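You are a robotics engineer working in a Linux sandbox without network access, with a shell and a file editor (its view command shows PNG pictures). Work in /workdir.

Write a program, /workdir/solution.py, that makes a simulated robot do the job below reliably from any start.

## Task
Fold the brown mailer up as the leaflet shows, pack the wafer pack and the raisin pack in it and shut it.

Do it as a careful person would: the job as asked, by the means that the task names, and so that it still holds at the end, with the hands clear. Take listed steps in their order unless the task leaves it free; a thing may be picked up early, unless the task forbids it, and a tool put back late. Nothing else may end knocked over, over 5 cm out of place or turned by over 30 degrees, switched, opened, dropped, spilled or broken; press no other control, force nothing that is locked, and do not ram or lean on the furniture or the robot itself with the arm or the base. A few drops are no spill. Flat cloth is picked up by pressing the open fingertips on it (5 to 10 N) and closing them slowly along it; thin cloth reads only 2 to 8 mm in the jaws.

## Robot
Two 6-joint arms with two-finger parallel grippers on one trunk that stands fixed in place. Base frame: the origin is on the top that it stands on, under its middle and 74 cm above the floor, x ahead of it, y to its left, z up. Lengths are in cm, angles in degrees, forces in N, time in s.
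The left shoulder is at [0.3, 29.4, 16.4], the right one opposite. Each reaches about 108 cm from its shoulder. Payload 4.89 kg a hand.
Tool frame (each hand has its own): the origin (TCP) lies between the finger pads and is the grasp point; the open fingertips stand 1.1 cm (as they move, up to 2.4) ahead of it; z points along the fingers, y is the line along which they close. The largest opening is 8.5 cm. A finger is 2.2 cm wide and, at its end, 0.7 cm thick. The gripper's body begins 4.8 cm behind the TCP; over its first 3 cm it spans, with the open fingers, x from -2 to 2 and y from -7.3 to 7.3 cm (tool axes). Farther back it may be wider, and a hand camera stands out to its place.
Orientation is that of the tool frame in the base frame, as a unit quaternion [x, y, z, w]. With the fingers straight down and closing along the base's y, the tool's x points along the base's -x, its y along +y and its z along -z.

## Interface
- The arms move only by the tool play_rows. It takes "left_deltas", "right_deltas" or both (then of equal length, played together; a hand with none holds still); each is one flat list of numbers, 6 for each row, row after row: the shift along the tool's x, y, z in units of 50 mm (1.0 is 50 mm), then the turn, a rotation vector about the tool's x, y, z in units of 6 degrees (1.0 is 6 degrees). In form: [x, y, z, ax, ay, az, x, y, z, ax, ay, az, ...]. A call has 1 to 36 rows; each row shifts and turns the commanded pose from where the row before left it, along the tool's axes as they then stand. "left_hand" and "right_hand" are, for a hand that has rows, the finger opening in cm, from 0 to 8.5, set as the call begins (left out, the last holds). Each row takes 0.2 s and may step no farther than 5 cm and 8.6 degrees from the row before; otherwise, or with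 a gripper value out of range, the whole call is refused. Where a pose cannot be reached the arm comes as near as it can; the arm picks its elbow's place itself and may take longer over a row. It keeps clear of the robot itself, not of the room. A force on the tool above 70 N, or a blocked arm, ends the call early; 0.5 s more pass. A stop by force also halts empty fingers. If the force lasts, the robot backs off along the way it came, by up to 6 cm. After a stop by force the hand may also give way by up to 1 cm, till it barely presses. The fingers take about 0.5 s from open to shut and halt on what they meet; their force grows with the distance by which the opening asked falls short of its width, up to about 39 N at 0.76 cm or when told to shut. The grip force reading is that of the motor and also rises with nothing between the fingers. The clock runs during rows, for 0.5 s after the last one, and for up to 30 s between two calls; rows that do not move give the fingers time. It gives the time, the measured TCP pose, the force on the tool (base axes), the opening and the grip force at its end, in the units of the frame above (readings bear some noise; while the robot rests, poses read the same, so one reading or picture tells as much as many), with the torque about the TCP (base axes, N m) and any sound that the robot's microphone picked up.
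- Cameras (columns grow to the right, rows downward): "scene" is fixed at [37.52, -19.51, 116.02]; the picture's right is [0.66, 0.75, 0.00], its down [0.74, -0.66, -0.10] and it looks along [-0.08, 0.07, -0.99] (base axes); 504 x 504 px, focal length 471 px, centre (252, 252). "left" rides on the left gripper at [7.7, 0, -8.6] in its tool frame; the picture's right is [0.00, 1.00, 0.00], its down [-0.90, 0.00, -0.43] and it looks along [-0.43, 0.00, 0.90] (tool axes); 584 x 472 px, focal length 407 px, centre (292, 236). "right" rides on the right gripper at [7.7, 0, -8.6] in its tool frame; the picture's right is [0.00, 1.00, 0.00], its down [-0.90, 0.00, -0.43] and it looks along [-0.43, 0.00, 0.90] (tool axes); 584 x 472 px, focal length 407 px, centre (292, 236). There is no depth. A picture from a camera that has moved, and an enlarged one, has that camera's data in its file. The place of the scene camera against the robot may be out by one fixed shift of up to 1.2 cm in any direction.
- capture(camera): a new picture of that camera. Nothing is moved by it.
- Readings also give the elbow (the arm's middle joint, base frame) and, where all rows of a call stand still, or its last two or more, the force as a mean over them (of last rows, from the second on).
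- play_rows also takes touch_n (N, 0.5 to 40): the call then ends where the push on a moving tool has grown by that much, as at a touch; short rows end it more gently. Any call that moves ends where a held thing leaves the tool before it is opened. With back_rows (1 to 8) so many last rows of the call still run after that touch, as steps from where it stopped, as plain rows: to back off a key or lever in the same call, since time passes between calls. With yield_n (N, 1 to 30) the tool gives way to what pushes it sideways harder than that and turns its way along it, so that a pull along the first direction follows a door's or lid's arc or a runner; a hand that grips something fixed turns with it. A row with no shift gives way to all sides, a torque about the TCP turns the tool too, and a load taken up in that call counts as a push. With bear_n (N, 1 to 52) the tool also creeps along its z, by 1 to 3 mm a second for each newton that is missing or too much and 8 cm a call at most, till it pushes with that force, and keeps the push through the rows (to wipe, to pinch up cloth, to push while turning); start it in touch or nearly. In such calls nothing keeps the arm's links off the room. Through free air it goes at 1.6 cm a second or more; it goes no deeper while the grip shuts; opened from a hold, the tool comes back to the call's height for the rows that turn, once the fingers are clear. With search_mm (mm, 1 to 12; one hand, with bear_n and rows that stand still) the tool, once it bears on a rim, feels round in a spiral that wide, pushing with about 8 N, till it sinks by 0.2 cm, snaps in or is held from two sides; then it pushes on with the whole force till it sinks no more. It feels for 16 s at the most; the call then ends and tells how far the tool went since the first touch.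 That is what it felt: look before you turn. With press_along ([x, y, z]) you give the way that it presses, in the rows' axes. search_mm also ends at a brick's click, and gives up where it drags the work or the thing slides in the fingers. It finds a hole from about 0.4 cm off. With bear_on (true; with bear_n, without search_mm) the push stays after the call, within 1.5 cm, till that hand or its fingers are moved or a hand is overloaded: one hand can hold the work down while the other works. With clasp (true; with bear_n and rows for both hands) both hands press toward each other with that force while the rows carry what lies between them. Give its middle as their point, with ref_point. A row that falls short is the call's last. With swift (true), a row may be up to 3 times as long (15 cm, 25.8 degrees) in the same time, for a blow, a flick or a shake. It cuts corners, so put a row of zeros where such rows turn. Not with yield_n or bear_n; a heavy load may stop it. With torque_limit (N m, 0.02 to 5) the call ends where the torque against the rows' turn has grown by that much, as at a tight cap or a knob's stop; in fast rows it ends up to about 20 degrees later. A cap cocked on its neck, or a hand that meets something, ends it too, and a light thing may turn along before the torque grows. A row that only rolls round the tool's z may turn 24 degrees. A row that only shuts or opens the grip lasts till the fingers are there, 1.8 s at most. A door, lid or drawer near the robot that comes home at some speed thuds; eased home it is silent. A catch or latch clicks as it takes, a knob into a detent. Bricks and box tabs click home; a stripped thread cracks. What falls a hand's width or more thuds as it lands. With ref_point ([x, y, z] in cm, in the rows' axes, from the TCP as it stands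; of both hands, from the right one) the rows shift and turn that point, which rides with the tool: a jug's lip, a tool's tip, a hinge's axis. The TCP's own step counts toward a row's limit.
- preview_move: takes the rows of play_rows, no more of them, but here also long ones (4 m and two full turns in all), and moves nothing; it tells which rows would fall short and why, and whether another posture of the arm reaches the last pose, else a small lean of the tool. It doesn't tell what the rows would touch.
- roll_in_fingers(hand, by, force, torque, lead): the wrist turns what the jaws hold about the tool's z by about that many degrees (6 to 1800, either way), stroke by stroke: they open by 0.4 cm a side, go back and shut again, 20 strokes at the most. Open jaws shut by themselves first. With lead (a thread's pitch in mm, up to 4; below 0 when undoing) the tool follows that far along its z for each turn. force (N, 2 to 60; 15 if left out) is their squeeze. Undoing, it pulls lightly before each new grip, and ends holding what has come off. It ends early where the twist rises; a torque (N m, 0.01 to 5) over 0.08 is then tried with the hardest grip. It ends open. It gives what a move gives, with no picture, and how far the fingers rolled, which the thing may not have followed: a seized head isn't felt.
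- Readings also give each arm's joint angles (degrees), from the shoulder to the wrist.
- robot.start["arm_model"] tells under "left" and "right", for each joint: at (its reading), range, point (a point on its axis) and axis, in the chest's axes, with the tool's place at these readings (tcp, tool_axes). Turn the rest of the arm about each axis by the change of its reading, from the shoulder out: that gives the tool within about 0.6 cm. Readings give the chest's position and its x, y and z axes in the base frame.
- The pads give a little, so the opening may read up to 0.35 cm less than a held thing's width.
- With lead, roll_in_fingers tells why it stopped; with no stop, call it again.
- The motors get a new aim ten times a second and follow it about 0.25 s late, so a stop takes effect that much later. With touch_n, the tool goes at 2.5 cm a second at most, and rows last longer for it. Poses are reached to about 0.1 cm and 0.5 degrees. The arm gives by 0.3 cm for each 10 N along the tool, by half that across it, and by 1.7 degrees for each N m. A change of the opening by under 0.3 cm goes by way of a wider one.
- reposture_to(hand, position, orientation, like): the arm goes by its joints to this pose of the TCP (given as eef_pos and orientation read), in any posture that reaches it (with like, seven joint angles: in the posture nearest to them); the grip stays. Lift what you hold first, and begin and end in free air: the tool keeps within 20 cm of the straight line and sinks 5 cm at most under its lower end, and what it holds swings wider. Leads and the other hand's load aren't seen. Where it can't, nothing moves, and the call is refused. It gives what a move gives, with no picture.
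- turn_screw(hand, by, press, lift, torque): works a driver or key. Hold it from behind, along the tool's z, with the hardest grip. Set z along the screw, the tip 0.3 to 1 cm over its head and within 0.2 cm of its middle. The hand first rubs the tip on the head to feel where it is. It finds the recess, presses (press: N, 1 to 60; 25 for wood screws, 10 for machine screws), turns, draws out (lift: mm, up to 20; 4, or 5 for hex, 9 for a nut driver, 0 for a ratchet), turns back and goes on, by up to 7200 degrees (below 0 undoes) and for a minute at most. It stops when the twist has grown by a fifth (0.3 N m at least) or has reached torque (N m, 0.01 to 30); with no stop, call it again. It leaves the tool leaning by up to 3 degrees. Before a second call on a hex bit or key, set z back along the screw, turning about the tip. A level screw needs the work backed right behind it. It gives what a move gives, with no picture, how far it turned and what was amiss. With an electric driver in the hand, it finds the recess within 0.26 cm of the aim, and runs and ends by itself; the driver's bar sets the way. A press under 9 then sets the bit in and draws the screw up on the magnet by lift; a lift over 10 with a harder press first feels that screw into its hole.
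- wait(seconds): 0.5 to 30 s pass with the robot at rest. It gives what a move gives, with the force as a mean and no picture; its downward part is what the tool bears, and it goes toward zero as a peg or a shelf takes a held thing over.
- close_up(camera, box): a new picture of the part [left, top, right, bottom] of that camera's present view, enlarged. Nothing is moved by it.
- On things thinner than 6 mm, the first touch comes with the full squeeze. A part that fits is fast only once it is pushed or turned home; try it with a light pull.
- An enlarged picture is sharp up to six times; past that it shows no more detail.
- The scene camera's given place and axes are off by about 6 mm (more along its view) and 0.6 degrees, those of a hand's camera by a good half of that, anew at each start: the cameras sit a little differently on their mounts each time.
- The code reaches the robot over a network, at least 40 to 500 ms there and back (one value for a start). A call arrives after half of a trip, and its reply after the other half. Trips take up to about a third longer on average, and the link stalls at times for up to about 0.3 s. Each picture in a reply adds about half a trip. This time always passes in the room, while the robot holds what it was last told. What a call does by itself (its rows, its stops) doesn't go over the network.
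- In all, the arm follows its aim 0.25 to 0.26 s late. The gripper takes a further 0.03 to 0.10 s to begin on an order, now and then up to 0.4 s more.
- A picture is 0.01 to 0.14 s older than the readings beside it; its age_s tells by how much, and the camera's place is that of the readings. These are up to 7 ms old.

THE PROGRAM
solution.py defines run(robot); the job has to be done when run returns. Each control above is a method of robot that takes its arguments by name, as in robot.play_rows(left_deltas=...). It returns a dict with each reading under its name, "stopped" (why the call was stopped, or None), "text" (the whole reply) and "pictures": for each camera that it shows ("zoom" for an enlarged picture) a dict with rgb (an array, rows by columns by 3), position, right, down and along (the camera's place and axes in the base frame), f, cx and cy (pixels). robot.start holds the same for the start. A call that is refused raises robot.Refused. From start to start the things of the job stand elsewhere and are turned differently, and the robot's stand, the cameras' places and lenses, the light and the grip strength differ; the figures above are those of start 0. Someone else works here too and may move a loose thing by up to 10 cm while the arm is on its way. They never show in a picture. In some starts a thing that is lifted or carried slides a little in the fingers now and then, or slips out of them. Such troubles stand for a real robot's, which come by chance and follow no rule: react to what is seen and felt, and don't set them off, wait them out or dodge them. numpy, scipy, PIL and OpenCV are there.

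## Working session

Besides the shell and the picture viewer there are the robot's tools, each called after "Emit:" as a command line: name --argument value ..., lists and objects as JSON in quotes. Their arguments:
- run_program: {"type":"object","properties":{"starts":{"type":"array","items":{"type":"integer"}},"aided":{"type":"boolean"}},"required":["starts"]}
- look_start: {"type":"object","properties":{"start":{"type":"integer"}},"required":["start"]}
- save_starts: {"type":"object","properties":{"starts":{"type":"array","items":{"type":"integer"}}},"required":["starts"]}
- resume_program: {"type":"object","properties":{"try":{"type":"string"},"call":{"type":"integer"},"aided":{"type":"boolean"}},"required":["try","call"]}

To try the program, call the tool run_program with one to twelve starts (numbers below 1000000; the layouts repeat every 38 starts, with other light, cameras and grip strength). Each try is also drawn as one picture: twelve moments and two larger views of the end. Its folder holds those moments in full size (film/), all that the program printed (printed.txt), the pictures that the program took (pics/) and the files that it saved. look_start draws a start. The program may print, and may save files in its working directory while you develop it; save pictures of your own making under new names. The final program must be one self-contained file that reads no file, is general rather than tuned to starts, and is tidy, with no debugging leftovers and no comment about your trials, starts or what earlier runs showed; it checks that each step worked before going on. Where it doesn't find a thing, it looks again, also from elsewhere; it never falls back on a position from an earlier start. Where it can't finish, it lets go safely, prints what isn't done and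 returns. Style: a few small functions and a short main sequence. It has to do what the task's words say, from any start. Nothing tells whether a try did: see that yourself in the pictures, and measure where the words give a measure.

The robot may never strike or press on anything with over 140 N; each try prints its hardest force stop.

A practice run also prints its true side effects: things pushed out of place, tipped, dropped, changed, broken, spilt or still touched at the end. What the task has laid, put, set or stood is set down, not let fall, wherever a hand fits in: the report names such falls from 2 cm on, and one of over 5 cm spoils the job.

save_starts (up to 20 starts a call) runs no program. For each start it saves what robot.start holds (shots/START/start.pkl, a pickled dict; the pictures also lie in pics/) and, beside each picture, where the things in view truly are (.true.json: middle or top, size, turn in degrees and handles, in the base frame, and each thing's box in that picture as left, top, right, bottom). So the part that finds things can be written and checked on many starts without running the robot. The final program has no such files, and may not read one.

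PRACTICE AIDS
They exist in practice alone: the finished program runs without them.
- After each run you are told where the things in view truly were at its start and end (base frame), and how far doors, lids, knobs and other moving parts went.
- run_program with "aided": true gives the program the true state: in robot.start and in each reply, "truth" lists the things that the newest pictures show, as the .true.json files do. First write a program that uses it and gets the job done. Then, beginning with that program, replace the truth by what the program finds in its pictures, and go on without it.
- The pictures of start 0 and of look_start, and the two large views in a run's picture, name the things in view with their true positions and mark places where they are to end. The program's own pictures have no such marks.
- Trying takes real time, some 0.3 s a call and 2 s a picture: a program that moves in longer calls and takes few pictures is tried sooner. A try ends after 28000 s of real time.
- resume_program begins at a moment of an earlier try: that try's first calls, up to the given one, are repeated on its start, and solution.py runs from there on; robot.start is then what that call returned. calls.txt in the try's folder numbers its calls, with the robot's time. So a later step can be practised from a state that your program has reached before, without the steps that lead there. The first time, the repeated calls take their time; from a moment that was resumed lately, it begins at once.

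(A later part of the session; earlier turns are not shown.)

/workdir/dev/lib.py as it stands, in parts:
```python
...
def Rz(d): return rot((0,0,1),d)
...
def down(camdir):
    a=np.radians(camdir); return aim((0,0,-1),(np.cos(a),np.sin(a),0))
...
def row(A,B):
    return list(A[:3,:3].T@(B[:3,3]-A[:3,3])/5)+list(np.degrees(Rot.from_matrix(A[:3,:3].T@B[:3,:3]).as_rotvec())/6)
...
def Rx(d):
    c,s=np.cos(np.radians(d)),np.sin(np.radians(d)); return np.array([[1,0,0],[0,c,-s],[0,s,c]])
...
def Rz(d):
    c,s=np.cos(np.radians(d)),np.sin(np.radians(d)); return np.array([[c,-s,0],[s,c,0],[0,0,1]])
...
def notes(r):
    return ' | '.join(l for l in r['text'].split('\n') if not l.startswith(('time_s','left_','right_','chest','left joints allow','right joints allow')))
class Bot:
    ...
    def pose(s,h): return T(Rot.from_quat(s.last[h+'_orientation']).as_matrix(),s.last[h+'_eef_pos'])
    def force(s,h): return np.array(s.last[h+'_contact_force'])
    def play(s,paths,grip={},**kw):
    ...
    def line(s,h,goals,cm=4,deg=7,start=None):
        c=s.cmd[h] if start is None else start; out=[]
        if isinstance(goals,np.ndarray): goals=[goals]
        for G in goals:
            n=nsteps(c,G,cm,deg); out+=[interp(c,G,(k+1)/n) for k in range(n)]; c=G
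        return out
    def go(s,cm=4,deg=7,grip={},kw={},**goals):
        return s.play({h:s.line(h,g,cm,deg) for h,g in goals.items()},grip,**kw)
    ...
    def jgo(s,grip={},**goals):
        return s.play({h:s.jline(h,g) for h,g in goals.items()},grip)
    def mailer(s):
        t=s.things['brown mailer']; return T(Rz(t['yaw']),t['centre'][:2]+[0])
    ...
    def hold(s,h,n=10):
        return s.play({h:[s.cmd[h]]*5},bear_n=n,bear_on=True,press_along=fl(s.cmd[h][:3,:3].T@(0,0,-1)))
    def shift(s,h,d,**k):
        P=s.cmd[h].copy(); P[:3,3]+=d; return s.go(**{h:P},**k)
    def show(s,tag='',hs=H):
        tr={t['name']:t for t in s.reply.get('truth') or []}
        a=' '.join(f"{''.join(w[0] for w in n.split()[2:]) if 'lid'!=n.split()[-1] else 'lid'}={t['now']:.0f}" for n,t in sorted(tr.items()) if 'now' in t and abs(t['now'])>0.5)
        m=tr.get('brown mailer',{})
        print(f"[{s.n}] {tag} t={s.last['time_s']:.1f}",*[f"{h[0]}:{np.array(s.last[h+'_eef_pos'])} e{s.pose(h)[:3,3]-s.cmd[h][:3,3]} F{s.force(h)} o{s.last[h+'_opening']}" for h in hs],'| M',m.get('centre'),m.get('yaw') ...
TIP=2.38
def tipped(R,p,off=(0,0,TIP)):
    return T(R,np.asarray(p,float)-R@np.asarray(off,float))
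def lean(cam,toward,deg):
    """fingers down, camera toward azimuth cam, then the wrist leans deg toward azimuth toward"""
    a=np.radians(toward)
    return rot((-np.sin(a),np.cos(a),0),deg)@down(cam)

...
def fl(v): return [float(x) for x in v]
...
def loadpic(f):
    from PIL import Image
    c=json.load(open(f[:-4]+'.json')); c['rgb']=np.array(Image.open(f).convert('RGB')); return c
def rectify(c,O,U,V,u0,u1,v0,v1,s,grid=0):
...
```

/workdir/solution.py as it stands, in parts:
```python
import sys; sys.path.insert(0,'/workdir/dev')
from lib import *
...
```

```bash
cd /workdir; cat > dev/lay.py <<'E'
import json,glob,numpy as np
def things(s):
    out={}
    for f in glob.glob(f'/workdir/shots/{s}/pics/*.true.json'):
        for t in json.load(open(f))['things']: out[t['name']]=t
    return out
if __name__=='__main__':
    for s in range(38):
        T=things(s); r=[]
        for n in ('brown mailer','wafer pack','raisin pack'):
            t=T.get(n); r.append(f"{t['centre'][0]:5.1f} {t['centre'][1]:5.1f} {t['yaw']:5.0f}" if t else ' '*17)
        o=[(n,t.get('centre'),t.get('yaw'),t.get('size')) for n,t in T.items() if not n.startswith(('brown','wafer','raisin'))]
        print(s,' | '.join(r),o)
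E
python3 dev/lay.py
```

```text
0  20.2  -4.2   116 |  24.1 -45.0   150 |  14.6  26.0    54 []
1  21.0   3.2    86 |  19.1 -32.2   162 |  12.1  28.7    75 []
2  23.4   1.5    79 |   4.3 -23.6  -137 |  12.0  24.4     4 []
3  11.4  12.9   -92 |  32.3  46.7    67 |                   [('mailer leaflet', [51.6, 21.2, 13.3], -78.0, [42.0, 19.3, 26.5])]
4  25.2  -0.4    95 |  21.2 -43.3   131 |  23.7  37.1    -5 []
5  29.7  -0.6    94 |  29.3 -33.9   156 |  23.6  42.6  -154 []
6  16.3   7.2    84 |  22.5 -25.5   172 |  19.5  36.7   -61 []
7  28.4   5.2    69 |  23.8 -33.2    87 |  24.9  32.3   -28 []
8  11.8   9.8   -91 |  23.8  39.0  -170 |  13.7 -24.8    22 [('mailer leaflet', [52.1, 10.2, 13.3], -99.0, [42.0, 19.3, 26.5])]
9  20.3  -1.1   121 |  10.4 -27.7   -47 |  14.4  24.7   116 []
10  22.7   3.5   108 |  20.3 -25.2  -175 |  27.8  35.8  -163 []
11  28.1   8.2    95 |   8.0 -26.7  -161 |  14.5  29.9    90 []
12  17.0   4.3    89 |  26.9 -27.5    26 |  17.8  36.5   130 []
13  24.7   9.5   107 |  22.8 -32.3  -167 |  20.8  39.0     1 []
14  16.5   0.3    68 |  16.3 -31.7    69 |  13.4  21.3   166 []
15  18.4   9.5    58 |  22.1 -26.5   -86 |                   []
16  23.0   4.9    79 |  11.3 -26.0    72 |  -0.5  26.5   141 []
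17   5.0 -21.1  -128 |   6.8  12.9  -156 |                   [('mailer leaflet', [45.8, -7.5, 13.3], -78.0, [42.0, 19.3, 26.5])]
18   0.0  17.4   -70 |  25.1  51.0   156 |  22.7 -19.8    79 [('mailer leaflet', [47.2, 11.3, 13.3], -81.0, [42.0, 19.3, 26.5])]
19  24.2   1.6    71 |                   |  24.1  29.0   -84 []
20  22.7   1.0    64 |  28.6 -32.3   163 |  32.0  32.5   119 []
21  22.1  -6.1    68 |   3.9 -26.9   -88 |  23.5  37.3  -160 []
22  23.7 -12.0    75 |  33.2 -38.3   -79 |  22.5  30.6    48 []
23  15.1   5.6    68 |   0.9 -26.5   -56 |  20.6  37.6   -91 []
24  27.5  -6.3    77 |                   |  23.0  33.6   -99 []
25  24.4   2.2   116 |  15.3 -26.8   129 |  28.5  36.5   -52 []
26  24.1   9.4   114 |  15.4 -23.7    71 |                   []
27   3.6  21.3  -107 |  26.7  40.0    22 |  13.0  -6.1    10 [('mailer leaflet', [48.4, 2.0, 13.3], -89.0, [42.0, 19.3, 26.5])]
28  22.5   5.2   107 |   9.9 -26.2  -124 |  24.6  38.6   135 []
29  24.9  11.2    88 |   7.1 -21.7    42 |  19.8  40.1   130 []
30  18.6  10.0    75 |  13.8 -21.3    91 |                   []
31  24.1  -3.3    82 |  27.8 -35.1    61 |  18.7  28.5   177 []
32  20.1  -4.6    98 |  -0.3 -29.1   -40 |   2.2  27.4   -69 []
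33   0.9  17.6  -107 |  29.2  49.3    37 |   7.9 -20.4    50 [('mailer leaflet', [46.0, 3.1, 13.3], -89.0, [42.0, 19.3, 26.5])]
34  16.9 -11.1   110 |  15.7 -62.7   -44 |  23.0  13.1    12 []
35   7.6  18.0   -62 |  23.8  54.4   173 |  27.4 -16.0   150 [('mailer leaflet', [47.1, 7.4, 13.3], -96.0, [42.0, 19.3, 26.5])]
36  12.8  -6.9   -96 |  13.1  26.3   158 |  20.6 -40.7    24 [('mailer leaflet', [52.6, -10.2, 13.3], -101.0, [42.0, 19.3, 26.5])]
37   3.6 -20.9   -77 |  23.9  19.9   163 |  21.0 -39.1    71 [('mailer leaflet', [44.5, -11.6, 13.3], -90.0, [42.0, 19.3, 26.5])]
```

```bash
cd /workdir; cat > dev/top.py <<'E'
import sys; sys.path.insert(0,'/workdir/dev')
import cv2, numpy as np
from lay import things
half=[(0,-11.87),(9,-11.87),(9,-11.75),(11.7,-11.5),(14.05,-10.05),(14.05,-5.9),(9.3,-5.85),(15.63,-5.78),(16.3,-5.35),(22.5,-5.1),(22.5,5.1),(16.3,5.35),(15.63,5.78),(9.3,5.85),(14.1,5.95),(14.1,10.05),(11.7,11.5),(9,11.75),(8.45,11.93),(8.22,12.15),(9.5,12.55),(10.9,13.4),(12.3,14.8),(13.65,16.7),(13.65,20.2),(8.45,22.2),(8.45,22.89),(7.95,22.89),(7.95,27),(6.4,28.55),(0,28.55)]
OUT=np.array(half+[(-x,y) for x,y in half[::-1]])
def place(P,x,y,yaw):
    c,s=np.cos(np.radians(yaw)),np.sin(np.radians(yaw)); return P@np.array([[c,s],[-s,c]])+(x,y)
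def rect(a,b): return np.array([(-a,-b),(a,-b),(a,b),(-a,b)])/2
K=2.4
def px(P): P=np.atleast_2d(P); return np.round(np.stack([(70-P[:,1])*K,(65-P[:,0])*K],1)).astype(np.int32)
def view(s,extra=None):
    im=np.full((int(95*K),int(140*K),3),255,np.uint8)
    for x in range(-20,65,10): cv2.line(im,tuple(px((x,70))[0]),tuple(px((x,-70))[0]),(225,225,225))
    for y in range(-60,70,10): cv2.line(im,tuple(px((65,y))[0]),tuple(px((-30,y))[0]),(225,225,225))
    for n,t in things(s).items():
        if n=='brown mailer': cv2.fillPoly(im,[px(place(OUT,*t['centre'][:2],t['yaw']))],(110,160,200))
        elif n in('wafer pack','raisin pack','mailer leaflet'): cv2.fillPoly(im,[px(place(rect(*t['size'][:2]),*t['centre'][:2],t['yaw']))],{'w':(0,0,220),'r':(160,0,120),'m':(150,150,150)}[n[0]])
    for c,r in (((0,0),5),((6,42),7.5),((6,-42),7.5)): cv2.circle(im,tuple(px(c)[0]),int(r*K),(0,0,0),1)
    if extra is not None: cv2.polylines(im,[px(place(OUT,*extra))],True,(0,140,0))
    cv2.putText(im,str(s),(4,16),0,0.6,(0,0,0),2); cv2.rectangle(im,(0,0),(im.shape[1]-1,im.shape[0]-1),(0,0,0))
    return im
if __name__=='__main__':
    ims=[view(int(s)) for s in sys.argv[1:]]
    while len(ims)%4: ims.append(ims[0]*0)
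    cv2.imwrite('/tmp/a.png',np.vstack([np.hstack(ims[i:i+4]) for i in range(0,len(ims),4)]))
E
python3 dev/top.py 3 8 17 18 27 33 35 36 37 2 14 16 23 32 34 29
```

```text
(no output)
```

View /tmp/a.png

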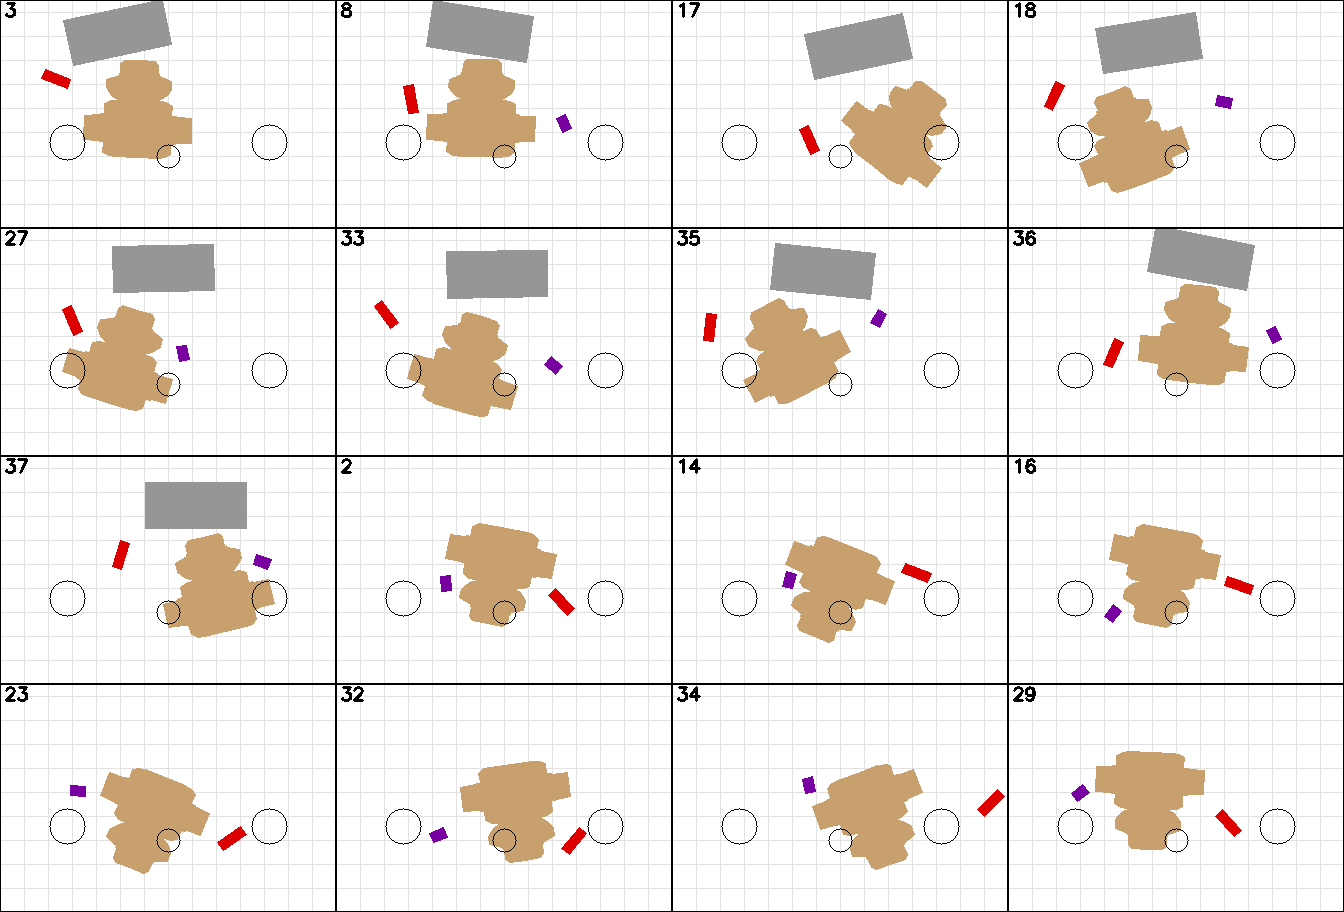

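```bash
cd /workdir; cat > solution.py <<'E'
import sys; sys.path.insert(0,'/workdir/dev')
from lib import *
def run(robot):
    b=Bot(robot)
    A=tipped(down(0),(25,14,6)); B=tipped(down(0),(25,-14,6))
    b.jgo(left=[tipped(down(0),(28,20,25)),A],right=[tipped(down(0),(28,-20,25)),B],grip={'left':0,'right':0}); b.show()
    def pv(h,goals):
        c=b.pose(h); rows=[]
        for G in goals: rows+=row(c,G); c=G
        r=robot.preview_move(**{h+'_deltas':fl(rows)}); return r
    r=pv('left',[tipped(down(0),(25,y,6)) for y in np.arange(13,-14,-1.0)]); print(r['text']); print(r.keys())
    r=pv('left',[tipped(down(0),(25,2,6))]+[tipped(down(0),(x,2,6)) for x in np.arange(22,0,-1.0)]); print(r['text'])
    r=pv('left',[tipped(down(0),(x,14,3)) for x in np.arange(22,-14,-1.0)]); print(r['text'])
    r=pv('left',[tipped(down(0),(20,y,3)) for y in np.arange(14,44,1.0)]); print(r['text'])
    robot.capture(camera='scene')
E
```

```text
(no output)
```

Emit:
run_program --starts '[1]' --aided true

```text
start 1: the program ran to its end; ended at 7 s after 6 calls; force stops 0; side effects: none; picture: runs/020_start1/film.png
truly, at the start (base frame, cm): brown mailer middle [21.0, 3.2, 0.2], turned 86.0 degrees; wafer pack middle [19.1, -32.2, 0.9], turned 162.0 degrees; brown mailer inside top [20.6, 3.2, 0.3], turned 86.0 degrees; raisin pack middle [12.1, 28.7, 0.9], turned 75.0 degrees; brown mailer left front ear middle [28.7, -9.0, 0.2], turned to -0.0 degrees (shut 90.0, open 0.0)
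truly, at the end (base frame, cm): brown mailer middle [21.0, 3.2, 0.2], turned 86.0 degrees; wafer pack middle [19.1, -32.2, 0.9], turned 162.0 degrees; brown mailer inside top [20.6, 3.2, 0.3], turned 86.0 degrees; brown mailer right outer wall middle [21.9, 15.6, 0.2], turned to -0.0 degrees (shut 90.0, open 0.0); brown mailer right front ear middle [30.5, 13.9, 0.2], turned to -0.0 degrees (shut 90.0, open 0.0); brown mailer left wall top middle [19.7, -12.8, 0.2], turned to 0.0 degrees (shut 90.0, open 0.0); brown mailer left inner wall middle [19.4, -16.2, 0.2], turned to 0.0 degrees (shut 90.0, open 0.0); brown mailer left front ear middle [28.7, -9.0, 0.2], turned to -0.0 degrees (shut 90.0, open 0.0); brown mailer left outer wall middle [20.0, -9.3, 0.2], turned to -0.0 degrees (shut 90.0, open 0.0); brown mailer right inner wall middle [22.5, 22.5, 0.2], turned to 0.0 degrees (shut 90.0, open 0.0); brown mailer right back ear middle [13.2, 15.3, 0.2], turned to 0.0 degrees (shut 90.0, open 0.0); brown mailer front wall middle [29.7, 2.5, 0.2], turned to 0.0 degrees (shut 90.0, open 0.0); brown mailer left back ear middle [11.4, -7.6, 0.2], turned to 0.0 degrees (shut 90.0, open 0.0); brown mailer back wall middle [12.2, 3.9, 0.2], turned to -0.0 degrees (shut 90.0, open 0.0); brown mailer right lid wing middle [4.4, 15.0, 0.2], turned to 0.0 degrees (shut 90.0, open 0.0); brown mailer lid middle [3.6, 4.5, 0.2], turned to -0.0 degrees (shut 90.0, open 0.0)
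truly, parts that move: brown mailer left front ear turns from 90 (shut) to 0 (open) degrees: -0 at the start, -0 to -0 on the way, -0 at the end; brown mailer right outer wall turns from 90 (shut) to 0 (open) degrees: -0 at the start, -0 to -0 on the way, -0 at the end; brown mailer right front ear turns from 90 (shut) to 0 (open) degrees: -0 at the start, -0 to -0 on the way, -0 at the end; brown mailer left wall top turns from 90 (shut) to 0 (open) degrees: 0 at the start, 0 to 0 on the way, 0 at the end; brown mailer right wall top turns from 90 (shut) to 0 (open) degrees: 0 at the start, 0 to 0 on the way, 0 at the end; brown mailer left inner wall turns from 90 (shut) to 0 (open) degrees: 0 at the start, 0 to 0 on the way, 0 at the end; brown mailer left outer wall turns from 90 (shut) to 0 (open) degrees: -0 at the start, -0 to -0 on the way, -0 at the end; brown mailer right inner wall turns from 90 (shut) to 0 (open) degrees: 0 at the start, 0 to 0 on the way, 0 at the end
[1]  t=6.8 l:[24.93 13.85  8.3 ] e[-0.07 -0.15 -0.08] F[-0.7 -0.5  0.6] o0.0 r:[ 24.98 -14.18   8.42] e[-0.02 -0.18  0.04] F[ 0.  -0.3  0.8] o0.0 | M [21.0, 3.2, 0.2] 86.0 0 
left hand would fall short: row 21, 22, 23, 24, 25, 26, 27 (row 21: the arm would meet the other arm; short by 1.0 cm and 0.0 degrees; no clear posture reaches the last pose from here; it does with the tool turned by [0.0, -30.0, 0.0] degrees about the base axes)
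dict_keys(['stopped', 'text', 'left hand would fall short', 'truth', 'pictures'])
left hand would fall short: row 19, 20, 21, 22, 23 (row 19: the arm would meet the robot's body; short by 0.5 cm and 0.0 degrees; no clear posture reaches the last pose from here)
every row is in reach
left hand would fall short: row 12, 13, 14, 15, 16, 17, 18, 19, 20, 21, 22, 23, 24, 25, 26, 27, 28, 29, 30 (row 12: the arm would meet the robot's body; short by 0.4 cm and 0.0 degrees; no clear posture reaches the last pose from here; it does with the tool turned by [30.0, 0.0, 0.0] degrees about the base axes)
```

```bash
cd /workdir; cat > /tmp/r.py <<'E'
import sys; sys.path.insert(0,'/workdir/dev')
from lib import *
import cv2
ims=[]
for s in map(int,sys.argv[1:]):
    c=loadpic(f'/workdir/shots/{s}/pics/000_scene.png')
    im=rectify(c,(0,0,0),(0,-1,0),(1,0,0),-60,60,-25,60,2.2).copy()
    for x in (30,40,50): cv2.line(im,(0,int((60-x)*2.2)),(im.shape[1],int((60-x)*2.2)),(0,255,255),1)
    cv2.putText(im,str(s),(3,15),0,0.6,(255,0,0),2); ims.append(im)
while len(ims)%6: ims.append(ims[0]*0)
cv2.imwrite('/tmp/a.png',np.vstack([np.hstack(ims[i:i+6]) for i in range(0,len(ims),6)])[...,::-1])
E
python3 /tmp/r.py 0 1 2 4 5 6 7 9 10 11 12 13 14 15 16 19 20 21 22 23 24 25 26 28 29 30 31 32 34
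```

```text
(no output)
```

View /tmp/a.png

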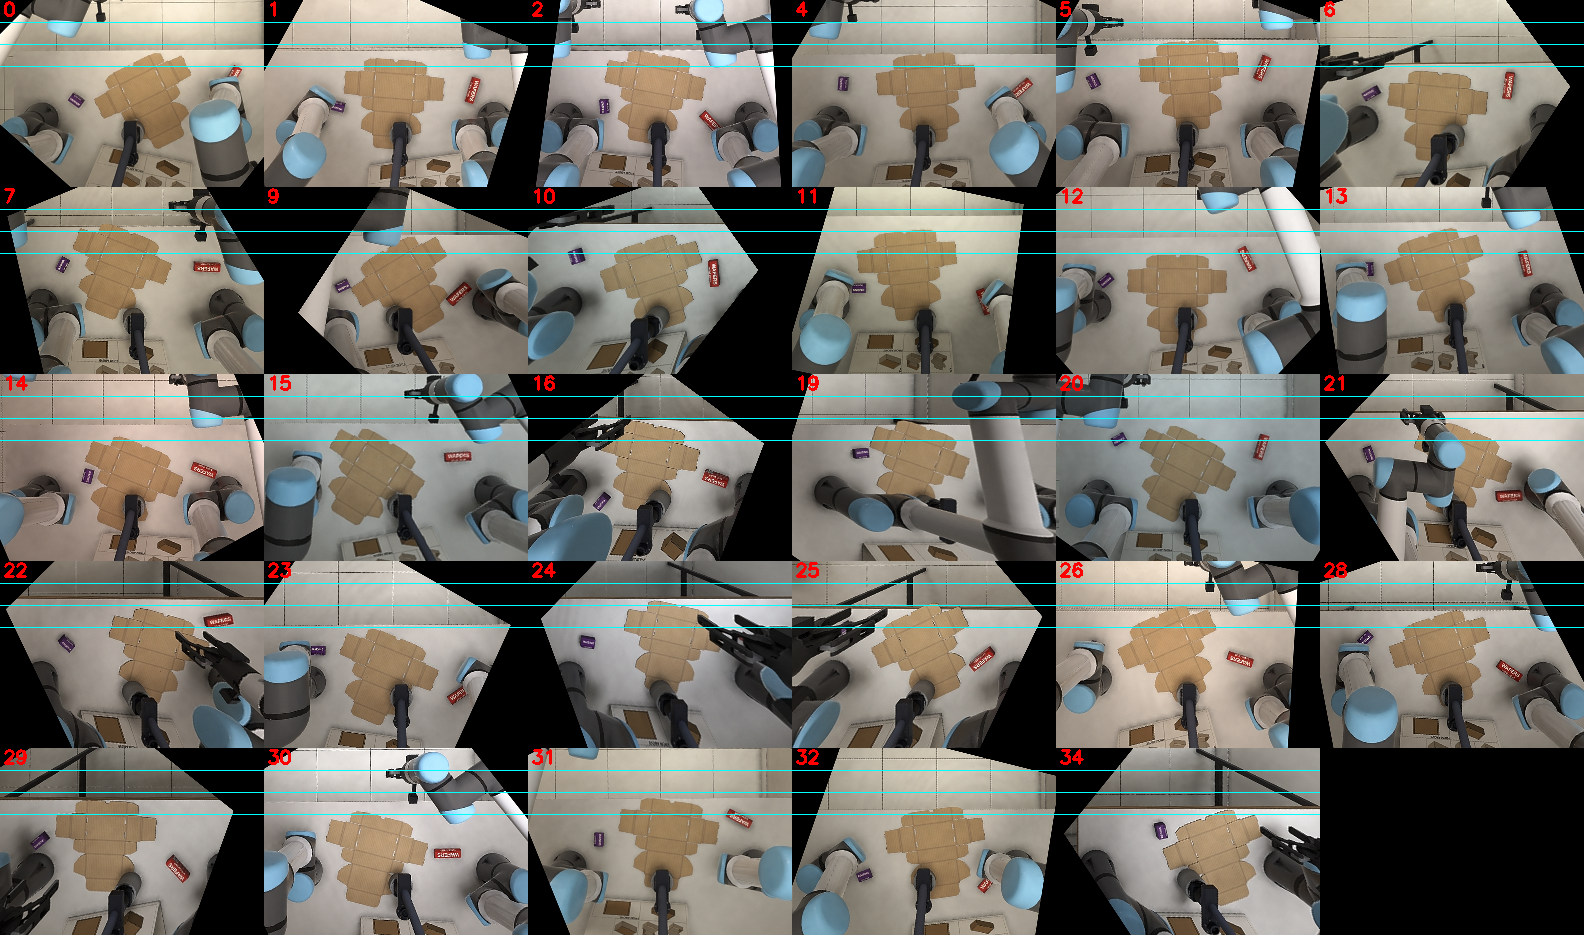

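```bash
cd /workdir; cat > solution.py <<'E'
import sys; sys.path.insert(0,'/workdir/dev')
from lib import *
R=['right']
def run(robot):
    b=Bot(robot); M=b.mailer()
    G=tipped(down(180),(0,0,0.3),(0,0,1.1))
    up=lambda z:T(p=(0,0,z))
    b.jgo(left=tipped(down(0),(30,25,25)),right=[tipped(down(-90),(28,-20,25)),up(8)@M@G,up(1.0)@M@G],grip={'right':8.5}); b.show()
    b.shift('right',(0,0,-2),kw=dict(touch_n=4)); b.show('touch',R)
    def drag(n,d,yaw,cm,deg):
        b.play({'right':[b.cmd['right']]*4},bear_n=n,bear_on=True); b.show(f'bear{n}',R)
        P=b.cmd['right']; Q=T(Rz(yaw)@P[:3,:3],P[:3,3]+d); M0=b.mailer()
        b.go(right=Q,cm=cm,deg=deg,kw=dict(bear_n=n,bear_on=True)); b.show(f'drag {d} {yaw} {cm}',R)
    drag(8,(5,0,0),0,0.5,3)
    drag(8,(-5,0,0),0,2,3)
    drag(15,(5,0,0),0,0.5,3)
    drag(15,(-5,0,0),0,2,3)
    drag(8,(0,-5,0),0,1,3)
    drag(8,(0,5,0),0,2,3)
    drag(8,(3,0,0),-20,2,3)
    drag(15,(0,0,0),20,2,6)
    drag(4,(-3,0,0),-20,2,6)
E
```

```text
(no output)
```

Emit:
run_program --starts '[1]' --aided true

```text
start 1: the program ran to its end; ended at 35 s after 20 calls; force stops 0; side effects: mailer is still touched; picture: runs/021_start1/film.png
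truly, at the start (base frame, cm): brown mailer middle [21.0, 3.2, 0.2], turned 86.0 degrees; wafer pack middle [19.1, -32.2, 0.9], turned 162.0 degrees; brown mailer inside top [20.6, 3.2, 0.3], turned 86.0 degrees; raisin pack middle [12.1, 28.7, 0.9], turned 75.0 degrees; brown mailer left front ear middle [28.7, -9.0, 0.2], turned to -0.0 degrees (shut 90.0, open 0.0)
truly, at the end (base frame, cm): brown mailer middle [23.2, 3.4, 0.2], turned 78.0 degrees; wafer pack middle [19.1, -32.2, 0.9], turned 162.0 degrees; brown mailer inside top [22.8, 3.4, 0.3], turned 78.0 degrees; raisin pack middle [12.1, 28.7, 0.9], turned 75.0 degrees; brown mailer back wall middle [14.5, 5.2, 0.2], turned to -0.0 degrees (shut 90.0, open 0.0); brown mailer front wall middle [31.7, 1.5, 0.2], turned to 0.2 degrees (shut 90.0, open 0.0); brown mailer left outer wall middle [20.5, -8.9, 0.2], turned to 0.0 degrees (shut 90.0, open 0.0); brown mailer left back ear middle [12.2, -6.0, 0.2], turned to 0.0 degrees (shut 90.0, open 0.0); brown mailer left front ear middle [29.2, -9.7, 0.2], turned to 0.2 degrees (shut 90.0, open 0.0); brown mailer right outer wall middle [25.8, 15.6, 0.2], turned to 0.0 degrees (shut 90.0, open 0.0); brown mailer right back ear middle [17.2, 16.4, 0.2], turned to 0.0 degrees (shut 90.0, open 0.0); brown mailer right front ear middle [34.1, 12.7, 0.2], turned to 0.0 degrees (shut 90.0, open 0.0); brown mailer lid middle [6.1, 7.1, 0.2], turned to 0.0 degrees (shut 90.0, open 0.0); brown mailer right wall top middle [26.6, 19.0, 0.2], turned to 0.0 degrees (shut 90.0, open 0.0); brown mailer left lid wing middle [3.8, -3.2, 0.2], turned to 0.2 degrees (shut 90.0, open 0.0); brown mailer right inner wall middle [27.3, 22.3, 0.2], turned to 0.0 degrees (shut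 90.0, open 0.0)
truly, parts that move: brown mailer left front ear turns from 90 (shut) to 0 (open) degrees: -0 at the start, -0 to 0.2 on the way, 0.2 at the end; brown mailer front wall turns from 90 (shut) to 0 (open) degrees: 0 at the start, 0 to 0.2 on the way, 0.2 at the end; brown mailer back wall turns from 90 (shut) to 0 (open) degrees: -0 at the start, -0 to -0 on the way, -0 at the end; brown mailer left outer wall turns from 90 (shut) to 0 (open) degrees: -0 at the start, -0 to 0.2 on the way, 0 at the end; brown mailer right outer wall turns from 90 (shut) to 0 (open) degrees: -0 at the start, -0 to 0.1 on the way, 0 at the end; brown mailer left back ear turns from 90 (shut) to 0 (open) degrees: 0 at the start, 0 to 0 on the way, 0 at the end; brown mailer right front ear turns from 90 (shut) to 0 (open) degrees: -0 at the start, -0 to -0 on the way, 0 at the end; brown mailer right back ear turns from 90 (shut) to 0 (open) degrees: 0 at the start, 0 to 0 on the way, 0 at the end
anded pose now lies on the row's line, as far along as the tool got
[2] touch t=7.0 r:[21.06  3.03  1.4 ] e[0. 0. 0.] F[0.8 0.  0.8] o8.51 | M [21.0, 3.1, 0.2] 86.0 0 
[3] bear8 t=8.4 r:[21.07  3.03  1.37] e[0. 0. 0.] F[ 0.3 -1.   6.1] o8.51 | M [21.0, 3.1, 0.2] 86.0 0 
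[4] drag (5, 0, 0) 0 0.5 t=11.0 r:[25.98  2.97  1.36] e[0. 0. 0.] F[-2.6 -1.2  7.1] o8.58 | M [23.9, 3.4, 0.2] 86.0 0 
[5] bear8 t=12.4 r:[26.05  2.92  1.35] e[0. 0. 0.] F[-3.1  0.3  7.5] o8.58 | M [23.9, 3.3, 0.2] 86.0 0 
[6] drag (-5, 0, 0) 0 2 t=13.6 r:[21.2   3.    1.31] e[0. 0. 0.] F[2.6 1.3 6.8] o8.61 | M [21.3, 3.4, 0.2] 85.0 0 
[7] bear15 t=15.0 r:[21.18  2.98  1.28] e[0. 0. 0.] F[ 0.2 -3.2 14.4] o8.61 | M [21.3, 3.4, 0.2] 85.0 0 
[8] drag (5, 0, 0) 0 0.5 t=17.6 r:[25.93  2.97  1.27] e[0. 0. 0.] F[-4.3 -1.7 15.5] o8.66 | M [24.8, 3.6, 0.2] 86.0 0 
[9] bear15 t=19.0 r:[25.93  2.97  1.27] e[0. 0. 0.] F[-3.6 -3.  15.1] o8.66 | M [24.8, 3.6, 0.2] 86.0 0 
[10] drag (-5, 0, 0) 0 2 t=20.2 r:[21.35  3.05  1.25] e[0. 0. 0.] F[ 4.6  0.4 12. ] o8.68 | M [21.9, 3.7, 0.2] 85.0 0 
[11] bear8 t=21.6 r:[21.26  3.    1.27] e[0. 0. 0.] F[ 2.5  0.7 10.3] o8.64 | M [21.8, 3.7, 0.2] 85.0 0 
[12] drag (0, -5, 0) 0 1 t=23.2 r:[21.14 -1.99  1.21] e[0. 0. 0.] F[0.3 2.4 7.2] o8.68 | M [21.7, 0.7, 0.2] 84.0 0 
[13] bear8 t=24.6 r:[21.13 -2.04  1.21] e[0. 0. 0.] F[-0.9  1.6  8.2] o8.68 | M [21.7, 0.6, 0.2] 84.0 0 
   ! stopped in row 3 (right hand): the held thing left the tool; the commanded pose is now the measured one
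[14] drag (0, 5, 0) 0 2 t=25.9 r:[21.04  1.76  1.3 ] e[0. 0. 0.] F[-0.2  1.1  3.4] o8.58 | M [21.8, 3.0, 0.2] 84.0 0 
[15] bear8 t=27.3 r:[21.05  1.75  1.23] e[0. 0. 0.] F[ 0.2 -1.5  8.2] o8.7 | M [21.8, 3.0, 0.2] 84.0 0 
   ! stopped in row 7 (right hand): the held thing left the tool; the commanded pose is now the measured one
[16] drag (3, 0, 0) -20 2 t=29.4 r:[23.66  1.64  1.38] e[0. 0. 0.] F[ 1.2 -0.7  2.3] o8.52 | M [23.7, 3.6, 0.2] 79.0 0 
[17] bear15 t=30.8 r:[23.63  1.66  1.35] e[0. 0. 0.] F[-1.5 -3.4 15. ] o8.56 | M [23.7, 3.6, 0.2] 79.0 0 
[18] drag (0, 0, 0) 20 2 t=32.2 r:[23.67  1.75  1.22] e[0. 0. 0.] F[ 0.5 -0.5 12. ] o8.71 | M [23.7, 3.6, 0.2] 79.0 0 
[19] bear4 t=33.5 r:[23.66  1.69  1.31] e[0. 0. 0.] F[-0.3  1.2  3. ] o8.55 | M [23.7, 3.6, 0.2] 79.0 0 
   ! stopped in row 3 (right hand): the held thing left the tool; the commanded pose is now the measured one
[20] drag (-3, 0, 0) -20 2 t=34.7 r:[22.74  1.71  1.38] e[0. 0. 0.] F[0.1 0.3 1.8] o8.54 | M [23.2, 3.4, 0.2] 78.0 0
```

```bash
cd /workdir; cat > solution.py <<'E'
import sys; sys.path.insert(0,'/workdir/dev')
from lib import *
R=['right']
def run(robot):
    b=Bot(robot); M=b.mailer()
    up=lambda z:T(p=(0,0,z))
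    G=tipped(down(180),(0,0,0.3))
    b.jgo(left=tipped(down(0),(30,25,25)),right=[tipped(down(-90),(28,-20,25)),up(8)@M@G,up(1.0)@M@G],grip={'right':0,'left':0}); b.show()
    def drag(n,d,cm):
        p0=b.pose('right')[:3,3]; m0=b.mailer()[:3,3]
        b.shift('right',d,cm=cm)
        p=b.pose('right')[:3,3]-p0; m=b.mailer()[:3,3]-m0
        print(f'n={n} v={cm*5} finger',p,'blank',m,'ratio %.2f'%(m@p/(p@p)),'F',b.force('right'),'yaw',b.things['brown mailer']['yaw'])
    def press(n):
        b.play({'right':[b.cmd['right']]*2}); 
        b.shift('right',(0,0,-2),kw=dict(touch_n=3)); b.play({'right':[b.cmd['right']]*3})
        b.cmd['right']=b.cmd['right']
        f=b.force('right')[2]; b.shift('right',(0,0,-(n-f)*0.035)); b.play({'right':[b.cmd['right']]*3}); b.show('pressed',R)
    press(8)
    for cm in (0.15,0.5,1.5):
        drag(8,(4,0,0),cm); drag(8,(-4,0,0),cm)
    drag(8,(0,-4,0),0.5); drag(8,(0,4,0),0.5)
    b.shift('right',(0,0,-0.4))
    for cm in (0.15,0.5):
        drag(20,(4,0,0),cm); drag(20,(-4,0,0),cm)
    b.shift('right',(0,0,2))
    M=b.mailer()
    b.go(right=up(1.2)@M@tipped(lean(180,180,-25),(0,0,0.3),(1.1,0,TIP)))
    press(8)
    for cm in (0.15,0.5):
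        drag(8,(0,-4,0),cm); drag(8,(0,4,0),cm);drag(8,(4,0,0),cm); drag(8,(-4,0,0),cm)
E
```

```text
(no output)
```

Emit:
run_program --starts '[1]' --aided true

```text
start 1: the program ran to its end; ended at 92 s after 34 calls; force stops 1, the hardest at 70 N; side effects: mailer is still touched; picture: runs/022_start1/film.png
truly, at the start (base frame, cm): brown mailer middle [21.0, 3.2, 0.2], turned 86.0 degrees; wafer pack middle [19.1, -32.2, 0.9], turned 162.0 degrees; brown mailer inside top [20.6, 3.2, 0.3], turned 86.0 degrees; raisin pack middle [12.1, 28.7, 0.9], turned 75.0 degrees; brown mailer left front ear middle [28.7, -9.0, 0.2], turned to -0.0 degrees (shut 90.0, open 0.0)
truly, at the end (base frame, cm): brown mailer middle [24.0, 4.5, 0.2], turned 85.0 degrees; wafer pack middle [19.1, -32.2, 0.9], turned 162.0 degrees; brown mailer inside top [23.6, 4.6, 0.3], turned 85.0 degrees; raisin pack middle [12.1, 28.7, 0.9], turned 75.0 degrees; brown mailer back wall middle [15.2, 5.4, 0.2], turned to 0.0 degrees (shut 90.0, open 0.0); brown mailer front wall middle [32.7, 3.7, 0.2], turned to 0.1 degrees (shut 90.0, open 0.0); brown mailer right outer wall middle [25.2, 17.0, 0.1], turned to 0.0 degrees (shut 90.0, open 0.0); brown mailer right front ear middle [33.7, 15.2, 0.2], turned to 0.0 degrees (shut 90.0, open 0.0); brown mailer right wall top middle [25.5, 20.4, 0.1], turned to 0.0 degrees (shut 90.0, open 0.0); brown mailer left outer wall middle [22.8, -7.9, 0.2], turned to 0.0 degrees (shut 90.0, open 0.0); brown mailer left front ear middle [31.5, -7.7, 0.2], turned to 0.0 degrees (shut 90.0, open 0.0); brown mailer lid middle [6.6, 6.2, 0.2], turned to 0.0 degrees (shut 90.0, open 0.0); brown mailer right inner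 wall middle [25.8, 23.9, 0.2], turned to 0.0 degrees (shut 90.0, open 0.0); brown mailer left wall top middle [22.5, -11.4, 0.2], turned to 0.0 degrees (shut 90.0, open 0.0); brown mailer right lid wing middle [7.6, 16.7, 0.2], turned to 0.1 degrees (shut 90.0, open 0.0); brown mailer left lid wing middle [5.6, -4.3, 0.2], turned to 0.1 degrees (shut 90.0, open 0.0)
truly, parts that move: brown mailer left front ear turns from 90 (shut) to 0 (open) degrees: -0 at the start, -0 to -0 on the way, 0 at the end; brown mailer front wall turns from 90 (shut) to 0 (open) degrees: 0 at the start, 0 to 0.1 on the way, 0.1 at the end; brown mailer back wall turns from 90 (shut) to 0 (open) degrees: -0 at the start, -0 to -0 on the way, 0 at the end; brown mailer left outer wall turns from 90 (shut) to 0 (open) degrees: -0 at the start, -0 to 0.2 on the way, 0 at the end; brown mailer right outer wall turns from 90 (shut) to 0 (open) degrees: -0 at the start, -0 to 0.1 on the way, 0 at the end; brown mailer right front ear turns from 90 (shut) to 0 (open) degrees: -0 at the start, -0 to -0 on the way, 0 at the end; brown mailer left back ear turns from 90 (shut) to 0 (open) degrees: 0 at the start, 0 to 0 on the way, 0 at the end; brown mailer right back ear turns from 90 (shut) to 0 (open) degrees: 0 at the start, 0 to 0 on the way, 0 at the end
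.5 finger [-0.16 -3.8  -0.01] blank [ 0.1 -1.9  0. ] ratio 0.50 F [0.7 2.2 5.1] yaw 84.0
n=8 v=2.5 finger [-0.02  3.84  0.  ] blank [0.2 1.2 0. ] ratio 0.31 F [-0.3 -0.1  3.8] yaw 85.0
n=20 v=0.75 finger [4.07 0.08 0.03] blank [2.7 0.6 0. ] ratio 0.67 F [-6.  -1.7 15.9] yaw 85.0
n=20 v=0.75 finger [-3.68  0.05 -0.02] blank [-2.2  0.1  0. ] ratio 0.60 F [ 2.1 -3.7 27.1] yaw 84.0
   ! stops so far: 1, the hardest at 70 N | stopped in row 6 (right hand): the force on the tool passed its limit at 70 N (the readings are from after the stop); the commanded pose is now the measured one
n=20 v=2.5 finger [1.86 0.   0.03] blank [1.3 0.2 0. ] ratio 0.70 F [-0.4 -0.4  2.8] yaw 85.0
   ! stops so far: 1, the hardest at 70 N
n=20 v=2.5 finger [-3.96 -0.03  0.02] blank [-0.6  0.1  0. ] ratio 0.15 F [-0.1  0.3  0.3] yaw 84.0
   ! stops so far: 1, the hardest at 70 N
   ! stops so far: 1, the hardest at 70 N
   ! stops so far: 1, the hardest at 70 N
   ! stops so far: 1, the hardest at 70 N | stopped in row 1 (right hand): the force on the tool changed by as much as was asked; the commanded pose now lies on the row's line, as far along as the tool got
   ! stops so far: 1, the hardest at 70 N
   ! stops so far: 1, the hardest at 70 N
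   ! stops so far: 1, the hardest at 70 N
[26] pressed t=58.7 r:[23.18  6.72  2.9 ] e[0.   0.01 0.24] F[-1.8 -1.3  8.3] o0.0 | M [23.0, 4.7, 0.2] 84.0 0 
   ! stops so far: 1, the hardest at 70 N
n=8 v=0.75 finger [ 0.11 -3.69  0.01] blank [ 0.2 -1.9  0. ] ratio 0.52 F [-2.2  3.   8.6] yaw 84.0
   ! stops so far: 1, the hardest at 70 N
n=8 v=0.75 finger [-0.05  3.64 -0.02] blank [0.1 1.6 0. ] ratio 0.44 F [ 0.3 -2.5  9.4] yaw 84.0
   ! stops so far: 1, the hardest at 70 N
n=8 v=0.75 finger [4.12 0.03 0.05] blank [2.2 0.  0. ] ratio 0.53 F [-1.7  0.4  3.3] yaw 84.0
   ! stops so far: 1, the hardest at 70 N
n=8 v=0.75 finger [-4.05  0.2  -0.03] blank [-1.8  0.   0. ] ratio 0.44 F [2.1 0.5 5.6] yaw 84.0
   ! stops so far: 1, the hardest at 70 N
n=8 v=2.5 finger [-0.19 -4.07  0.  ] blank [ 0. -2.  0.] ratio 0.49 F [-0.1  4.   9.1] yaw 84.0
   ! stops so far: 1, the hardest at 70 N
n=8 v=2.5 finger [0.14 3.78 0.  ] blank [0.2 2.1 0. ] ratio 0.56 F [ 0.5 -3.5  7.6] yaw 84.0
   ! stops so far: 1, the hardest at 70 N
n=8 v=2.5 finger [ 3.96  0.21 -0.02] blank [2.5 0.1 0. ] ratio 0.63 F [-2.6  1.6 10.2] yaw 84.0
   ! stops so far: 1, the hardest at 70 N
n=8 v=2.5 finger [-3.84  0.    0.01] blank [-2.4 -0.1  0. ] ratio 0.62 F [ 3.7 -0.1  3.8] yaw 85.0
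```

```bash
cd /workdir; cat runs/022_start1/printed.txt | cut -c1-200
```

```text
[1]  t=5.6 l:[29.98 24.96 27.25] e[-0.02 -0.04 -0.13] F[-0.8 -0.5  0.4] o0.0 r:[21.11  3.07  3.59] e[ 0.11 -0.13 -0.09] F[-0.1 -0.3  0.6] o0.0 | M [21.0, 3.2, 0.2] 86.0 0 
   ! stopped in row 1 (right hand): the force on the tool changed by as much as was asked; the commanded pose now lies on the row's line, as far along as the tool got
[6] pressed t=11.1 r:[21.14  3.08  2.68] e[0.   0.   0.27] F[-1.2 -0.6  5.5] o0.0 | M [21.0, 3.2, 0.2] 86.0 0 
n=8 v=0.75 finger [3.96 0.09 0.  ] blank [1.9 0.3 0. ] ratio 0.48 F [-1.6  0.1  7.2] yaw 86.0
n=8 v=0.75 finger [-4.04  0.07  0.  ] blank [-1.3  0.3  0. ] ratio 0.32 F [ 1.1 -0.6  3.2] yaw 86.0
n=8 v=2.5 finger [ 3.96 -0.15  0.  ] blank [1.1 0.2 0. ] ratio 0.28 F [-2.6 -0.5  5.5] yaw 86.0
n=8 v=2.5 finger [-3.97  0.11  0.  ] blank [-1.1  0.2  0. ] ratio 0.28 F [ 0.9 -0.6  3.1] yaw 86.0
n=8 v=7.5 finger [ 3.91 -0.08 -0.01] blank [1.1 0.1 0. ] ratio 0.28 F [-4.1 -0.7  7.4] yaw 86.0
n=8 v=7.5 finger [-3.86 -0.01  0.  ] blank [-1.2  0.1  0. ] ratio 0.31 F [ 1.2 -0.6  3.1] yaw 85.0
n=8 v=2.5 finger [-0.16 -3.8  -0.01] blank [ 0.1 -1.9  0. ] ratio 0.50 F [0.7 2.2 5.1] yaw 84.0
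n=8 v=2.5 finger [-0.02  3.84  0.  ] blank [0.2 1.2 0. ] ratio 0.31 F [-0.3 -0.1  3.8] yaw 85.0
n=20 v=0.75 finger [4.07 0.08 0.03] blank [2.7 0.6 0. ] ratio 0.67 F [-6.  -1.7 15.9] yaw 85.0
n=20 v=0.75 finger [-3.68  0.05 -0.02] blank [-2.2  0.1  0. ] ratio 0.60 F [ 2.1 -3.7 27.1] yaw 84.0
   ! stops so far: 1, the hardest at 70 N | stopped in row 6 (right hand): the force on the tool passed its limit at 70 N (the readings are from after the stop); the commanded pose is now the measured
n=20 v=2.5 finger [1.86 0.   0.03] blank [1.3 0.2 0. ] ratio 0.70 F [-0.4 -0.4  2.8] yaw 85.0
   ! stops so far: 1, the hardest at 70 N
n=20 v=2.5 finger [-3.96 -0.03  0.02] blank [-0.6  0.1  0. ] ratio 0.15 F [-0.1  0.3  0.3] yaw 84.0
   ! stops so far: 1, the hardest at 70 N
   ! stops so far: 1, the hardest at 70 N
   ! stops so far: 1, the hardest at 70 N
   ! stops so far: 1, the hardest at 70 N | stopped in row 1 (right hand): the force on the tool changed by as much as was asked; the commanded pose now lies on the row's line, as far along as the too
   ! stops so far: 1, the hardest at 70 N
   ! stops so far: 1, the hardest at 70 N
   ! stops so far: 1, the hardest at 70 N
[26] pressed t=58.7 r:[23.18  6.72  2.9 ] e[0.   0.01 0.24] F[-1.8 -1.3  8.3] o0.0 | M [23.0, 4.7, 0.2] 84.0 0 
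   ! stops so far: 1, the hardest at 70 N
n=8 v=0.75 finger [ 0.11 -3.69  0.01] blank [ 0.2 -1.9  0. ] ratio 0.52 F [-2.2  3.   8.6] yaw 84.0
   ! stops so far: 1, the hardest at 70 N
n=8 v=0.75 finger [-0.05  3.64 -0.02] blank [0.1 1.6 0. ] ratio 0.44 F [ 0.3 -2.5  9.4] yaw 84.0
   ! stops so far: 1, the hardest at 70 N
n=8 v=0.75 finger [4.12 0.03 0.05] blank [2.2 0.  0. ] ratio 0.53 F [-1.7  0.4  3.3] yaw 84.0
   ! stops so far: 1, the hardest at 70 N
n=8 v=0.75 finger [-4.05  0.2  -0.03] blank [-1.8  0.   0. ] ratio 0.44 F [2.1 0.5 5.6] yaw 84.0
   ! stops so far: 1, the hardest at 70 N
n=8 v=2.5 finger [-0.19 -4.07  0.  ] blank [ 0. -2.  0.] ratio 0.49 F [-0.1  4.   9.1] yaw 84.0
   ! stops so far: 1, the hardest at 70 N
n=8 v=2.5 finger [0.14 3.78 0.  ] blank [0.2 2.1 0. ] ratio 0.56 F [ 0.5 -3.5  7.6] yaw 84.0
   ! stops so far: 1, the hardest at 70 N
n=8 v=2.5 finger [ 3.96  0.21 -0.02] blank [2.5 0.1 0. ] ratio 0.63 F [-2.6  1.6 10.2] yaw 84.0
   ! stops so far: 1, the hardest at 70 N
n=8 v=2.5 finger [-3.84  0.    0.01] blank [-2.4 -0.1  0. ] ratio 0.62 F [ 3.7 -0.1  3.8] yaw 85.0
```

```bash
cd /workdir; sed -i "s/l.startswith(('time_s',/l.startswith(('stops so far','time_s',/" dev/lib.py; cat > solution.py <<'E'
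import sys; sys.path.insert(0,'/workdir/dev')
from lib import *
L=['left']
def run(robot):
    b=Bot(robot); M=b.mailer()
    up=lambda z:T(p=(0,0,z))
    G=M@tipped(lean(-90,-90,12),(-1,-1,0.3),(0,0,1.1))
    n=np.array([0.36,0.933,0]); R=down(69); off=(-1.1,0,TIP)
    E=np.array([10.3,21.49,0.0])
    F=lambda p:M@tipped(R,p,off)
    b.jgo(left=[tipped(down(-90),(25,22,25)),up(8)@F(E+n),up(1)@F(E+n)],right=[tipped(down(-90),(28,-20,25)),up(8)@G,up(1.0)@G],grip={'right':8.5,'left':0}); b.show()
    b.shift('right',(0,0,-2),kw=dict(touch_n=4)); b.hold('right',20); b.show('hold')
    b.shift('left',(0,0,-2),kw=dict(touch_n=2)); b.play({'left':[b.cmd['left']]*2}); b.show('table',L)
    P=np.linalg.inv(M)@b.pose('left'); print(P@(*off,1))
    b.go(left=F(E+0.3*n+(0,0,0.0)),cm=0.5)
    b.play({'left':[b.cmd['left']]*4},bear_n=5.5,press_along=[-1,0,0]); b.show('bear',L)
    P=np.linalg.inv(M)@b.pose('left'); y=(P@(*off,1))[:3]; print(y)
    def arc(a): return np.array([0,5.65,0.15])+Rx(a)@(y-(0,5.65,0.15))
    a0=0
    for a1 in (10,20,30,42):
        D=b.cmd['left'][:3,3]-F(arc(a0))[:3,3]
        b.play({'left':[T(p=D)@F(arc(a)) for a in np.linspace(a0,a1,5)[1:]]},bear_n=5.5,press_along=[-1,0,0]); b.show(a1,L); a0=a1
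    robot.capture(camera='scene')
E
```

```text
(no output)
```

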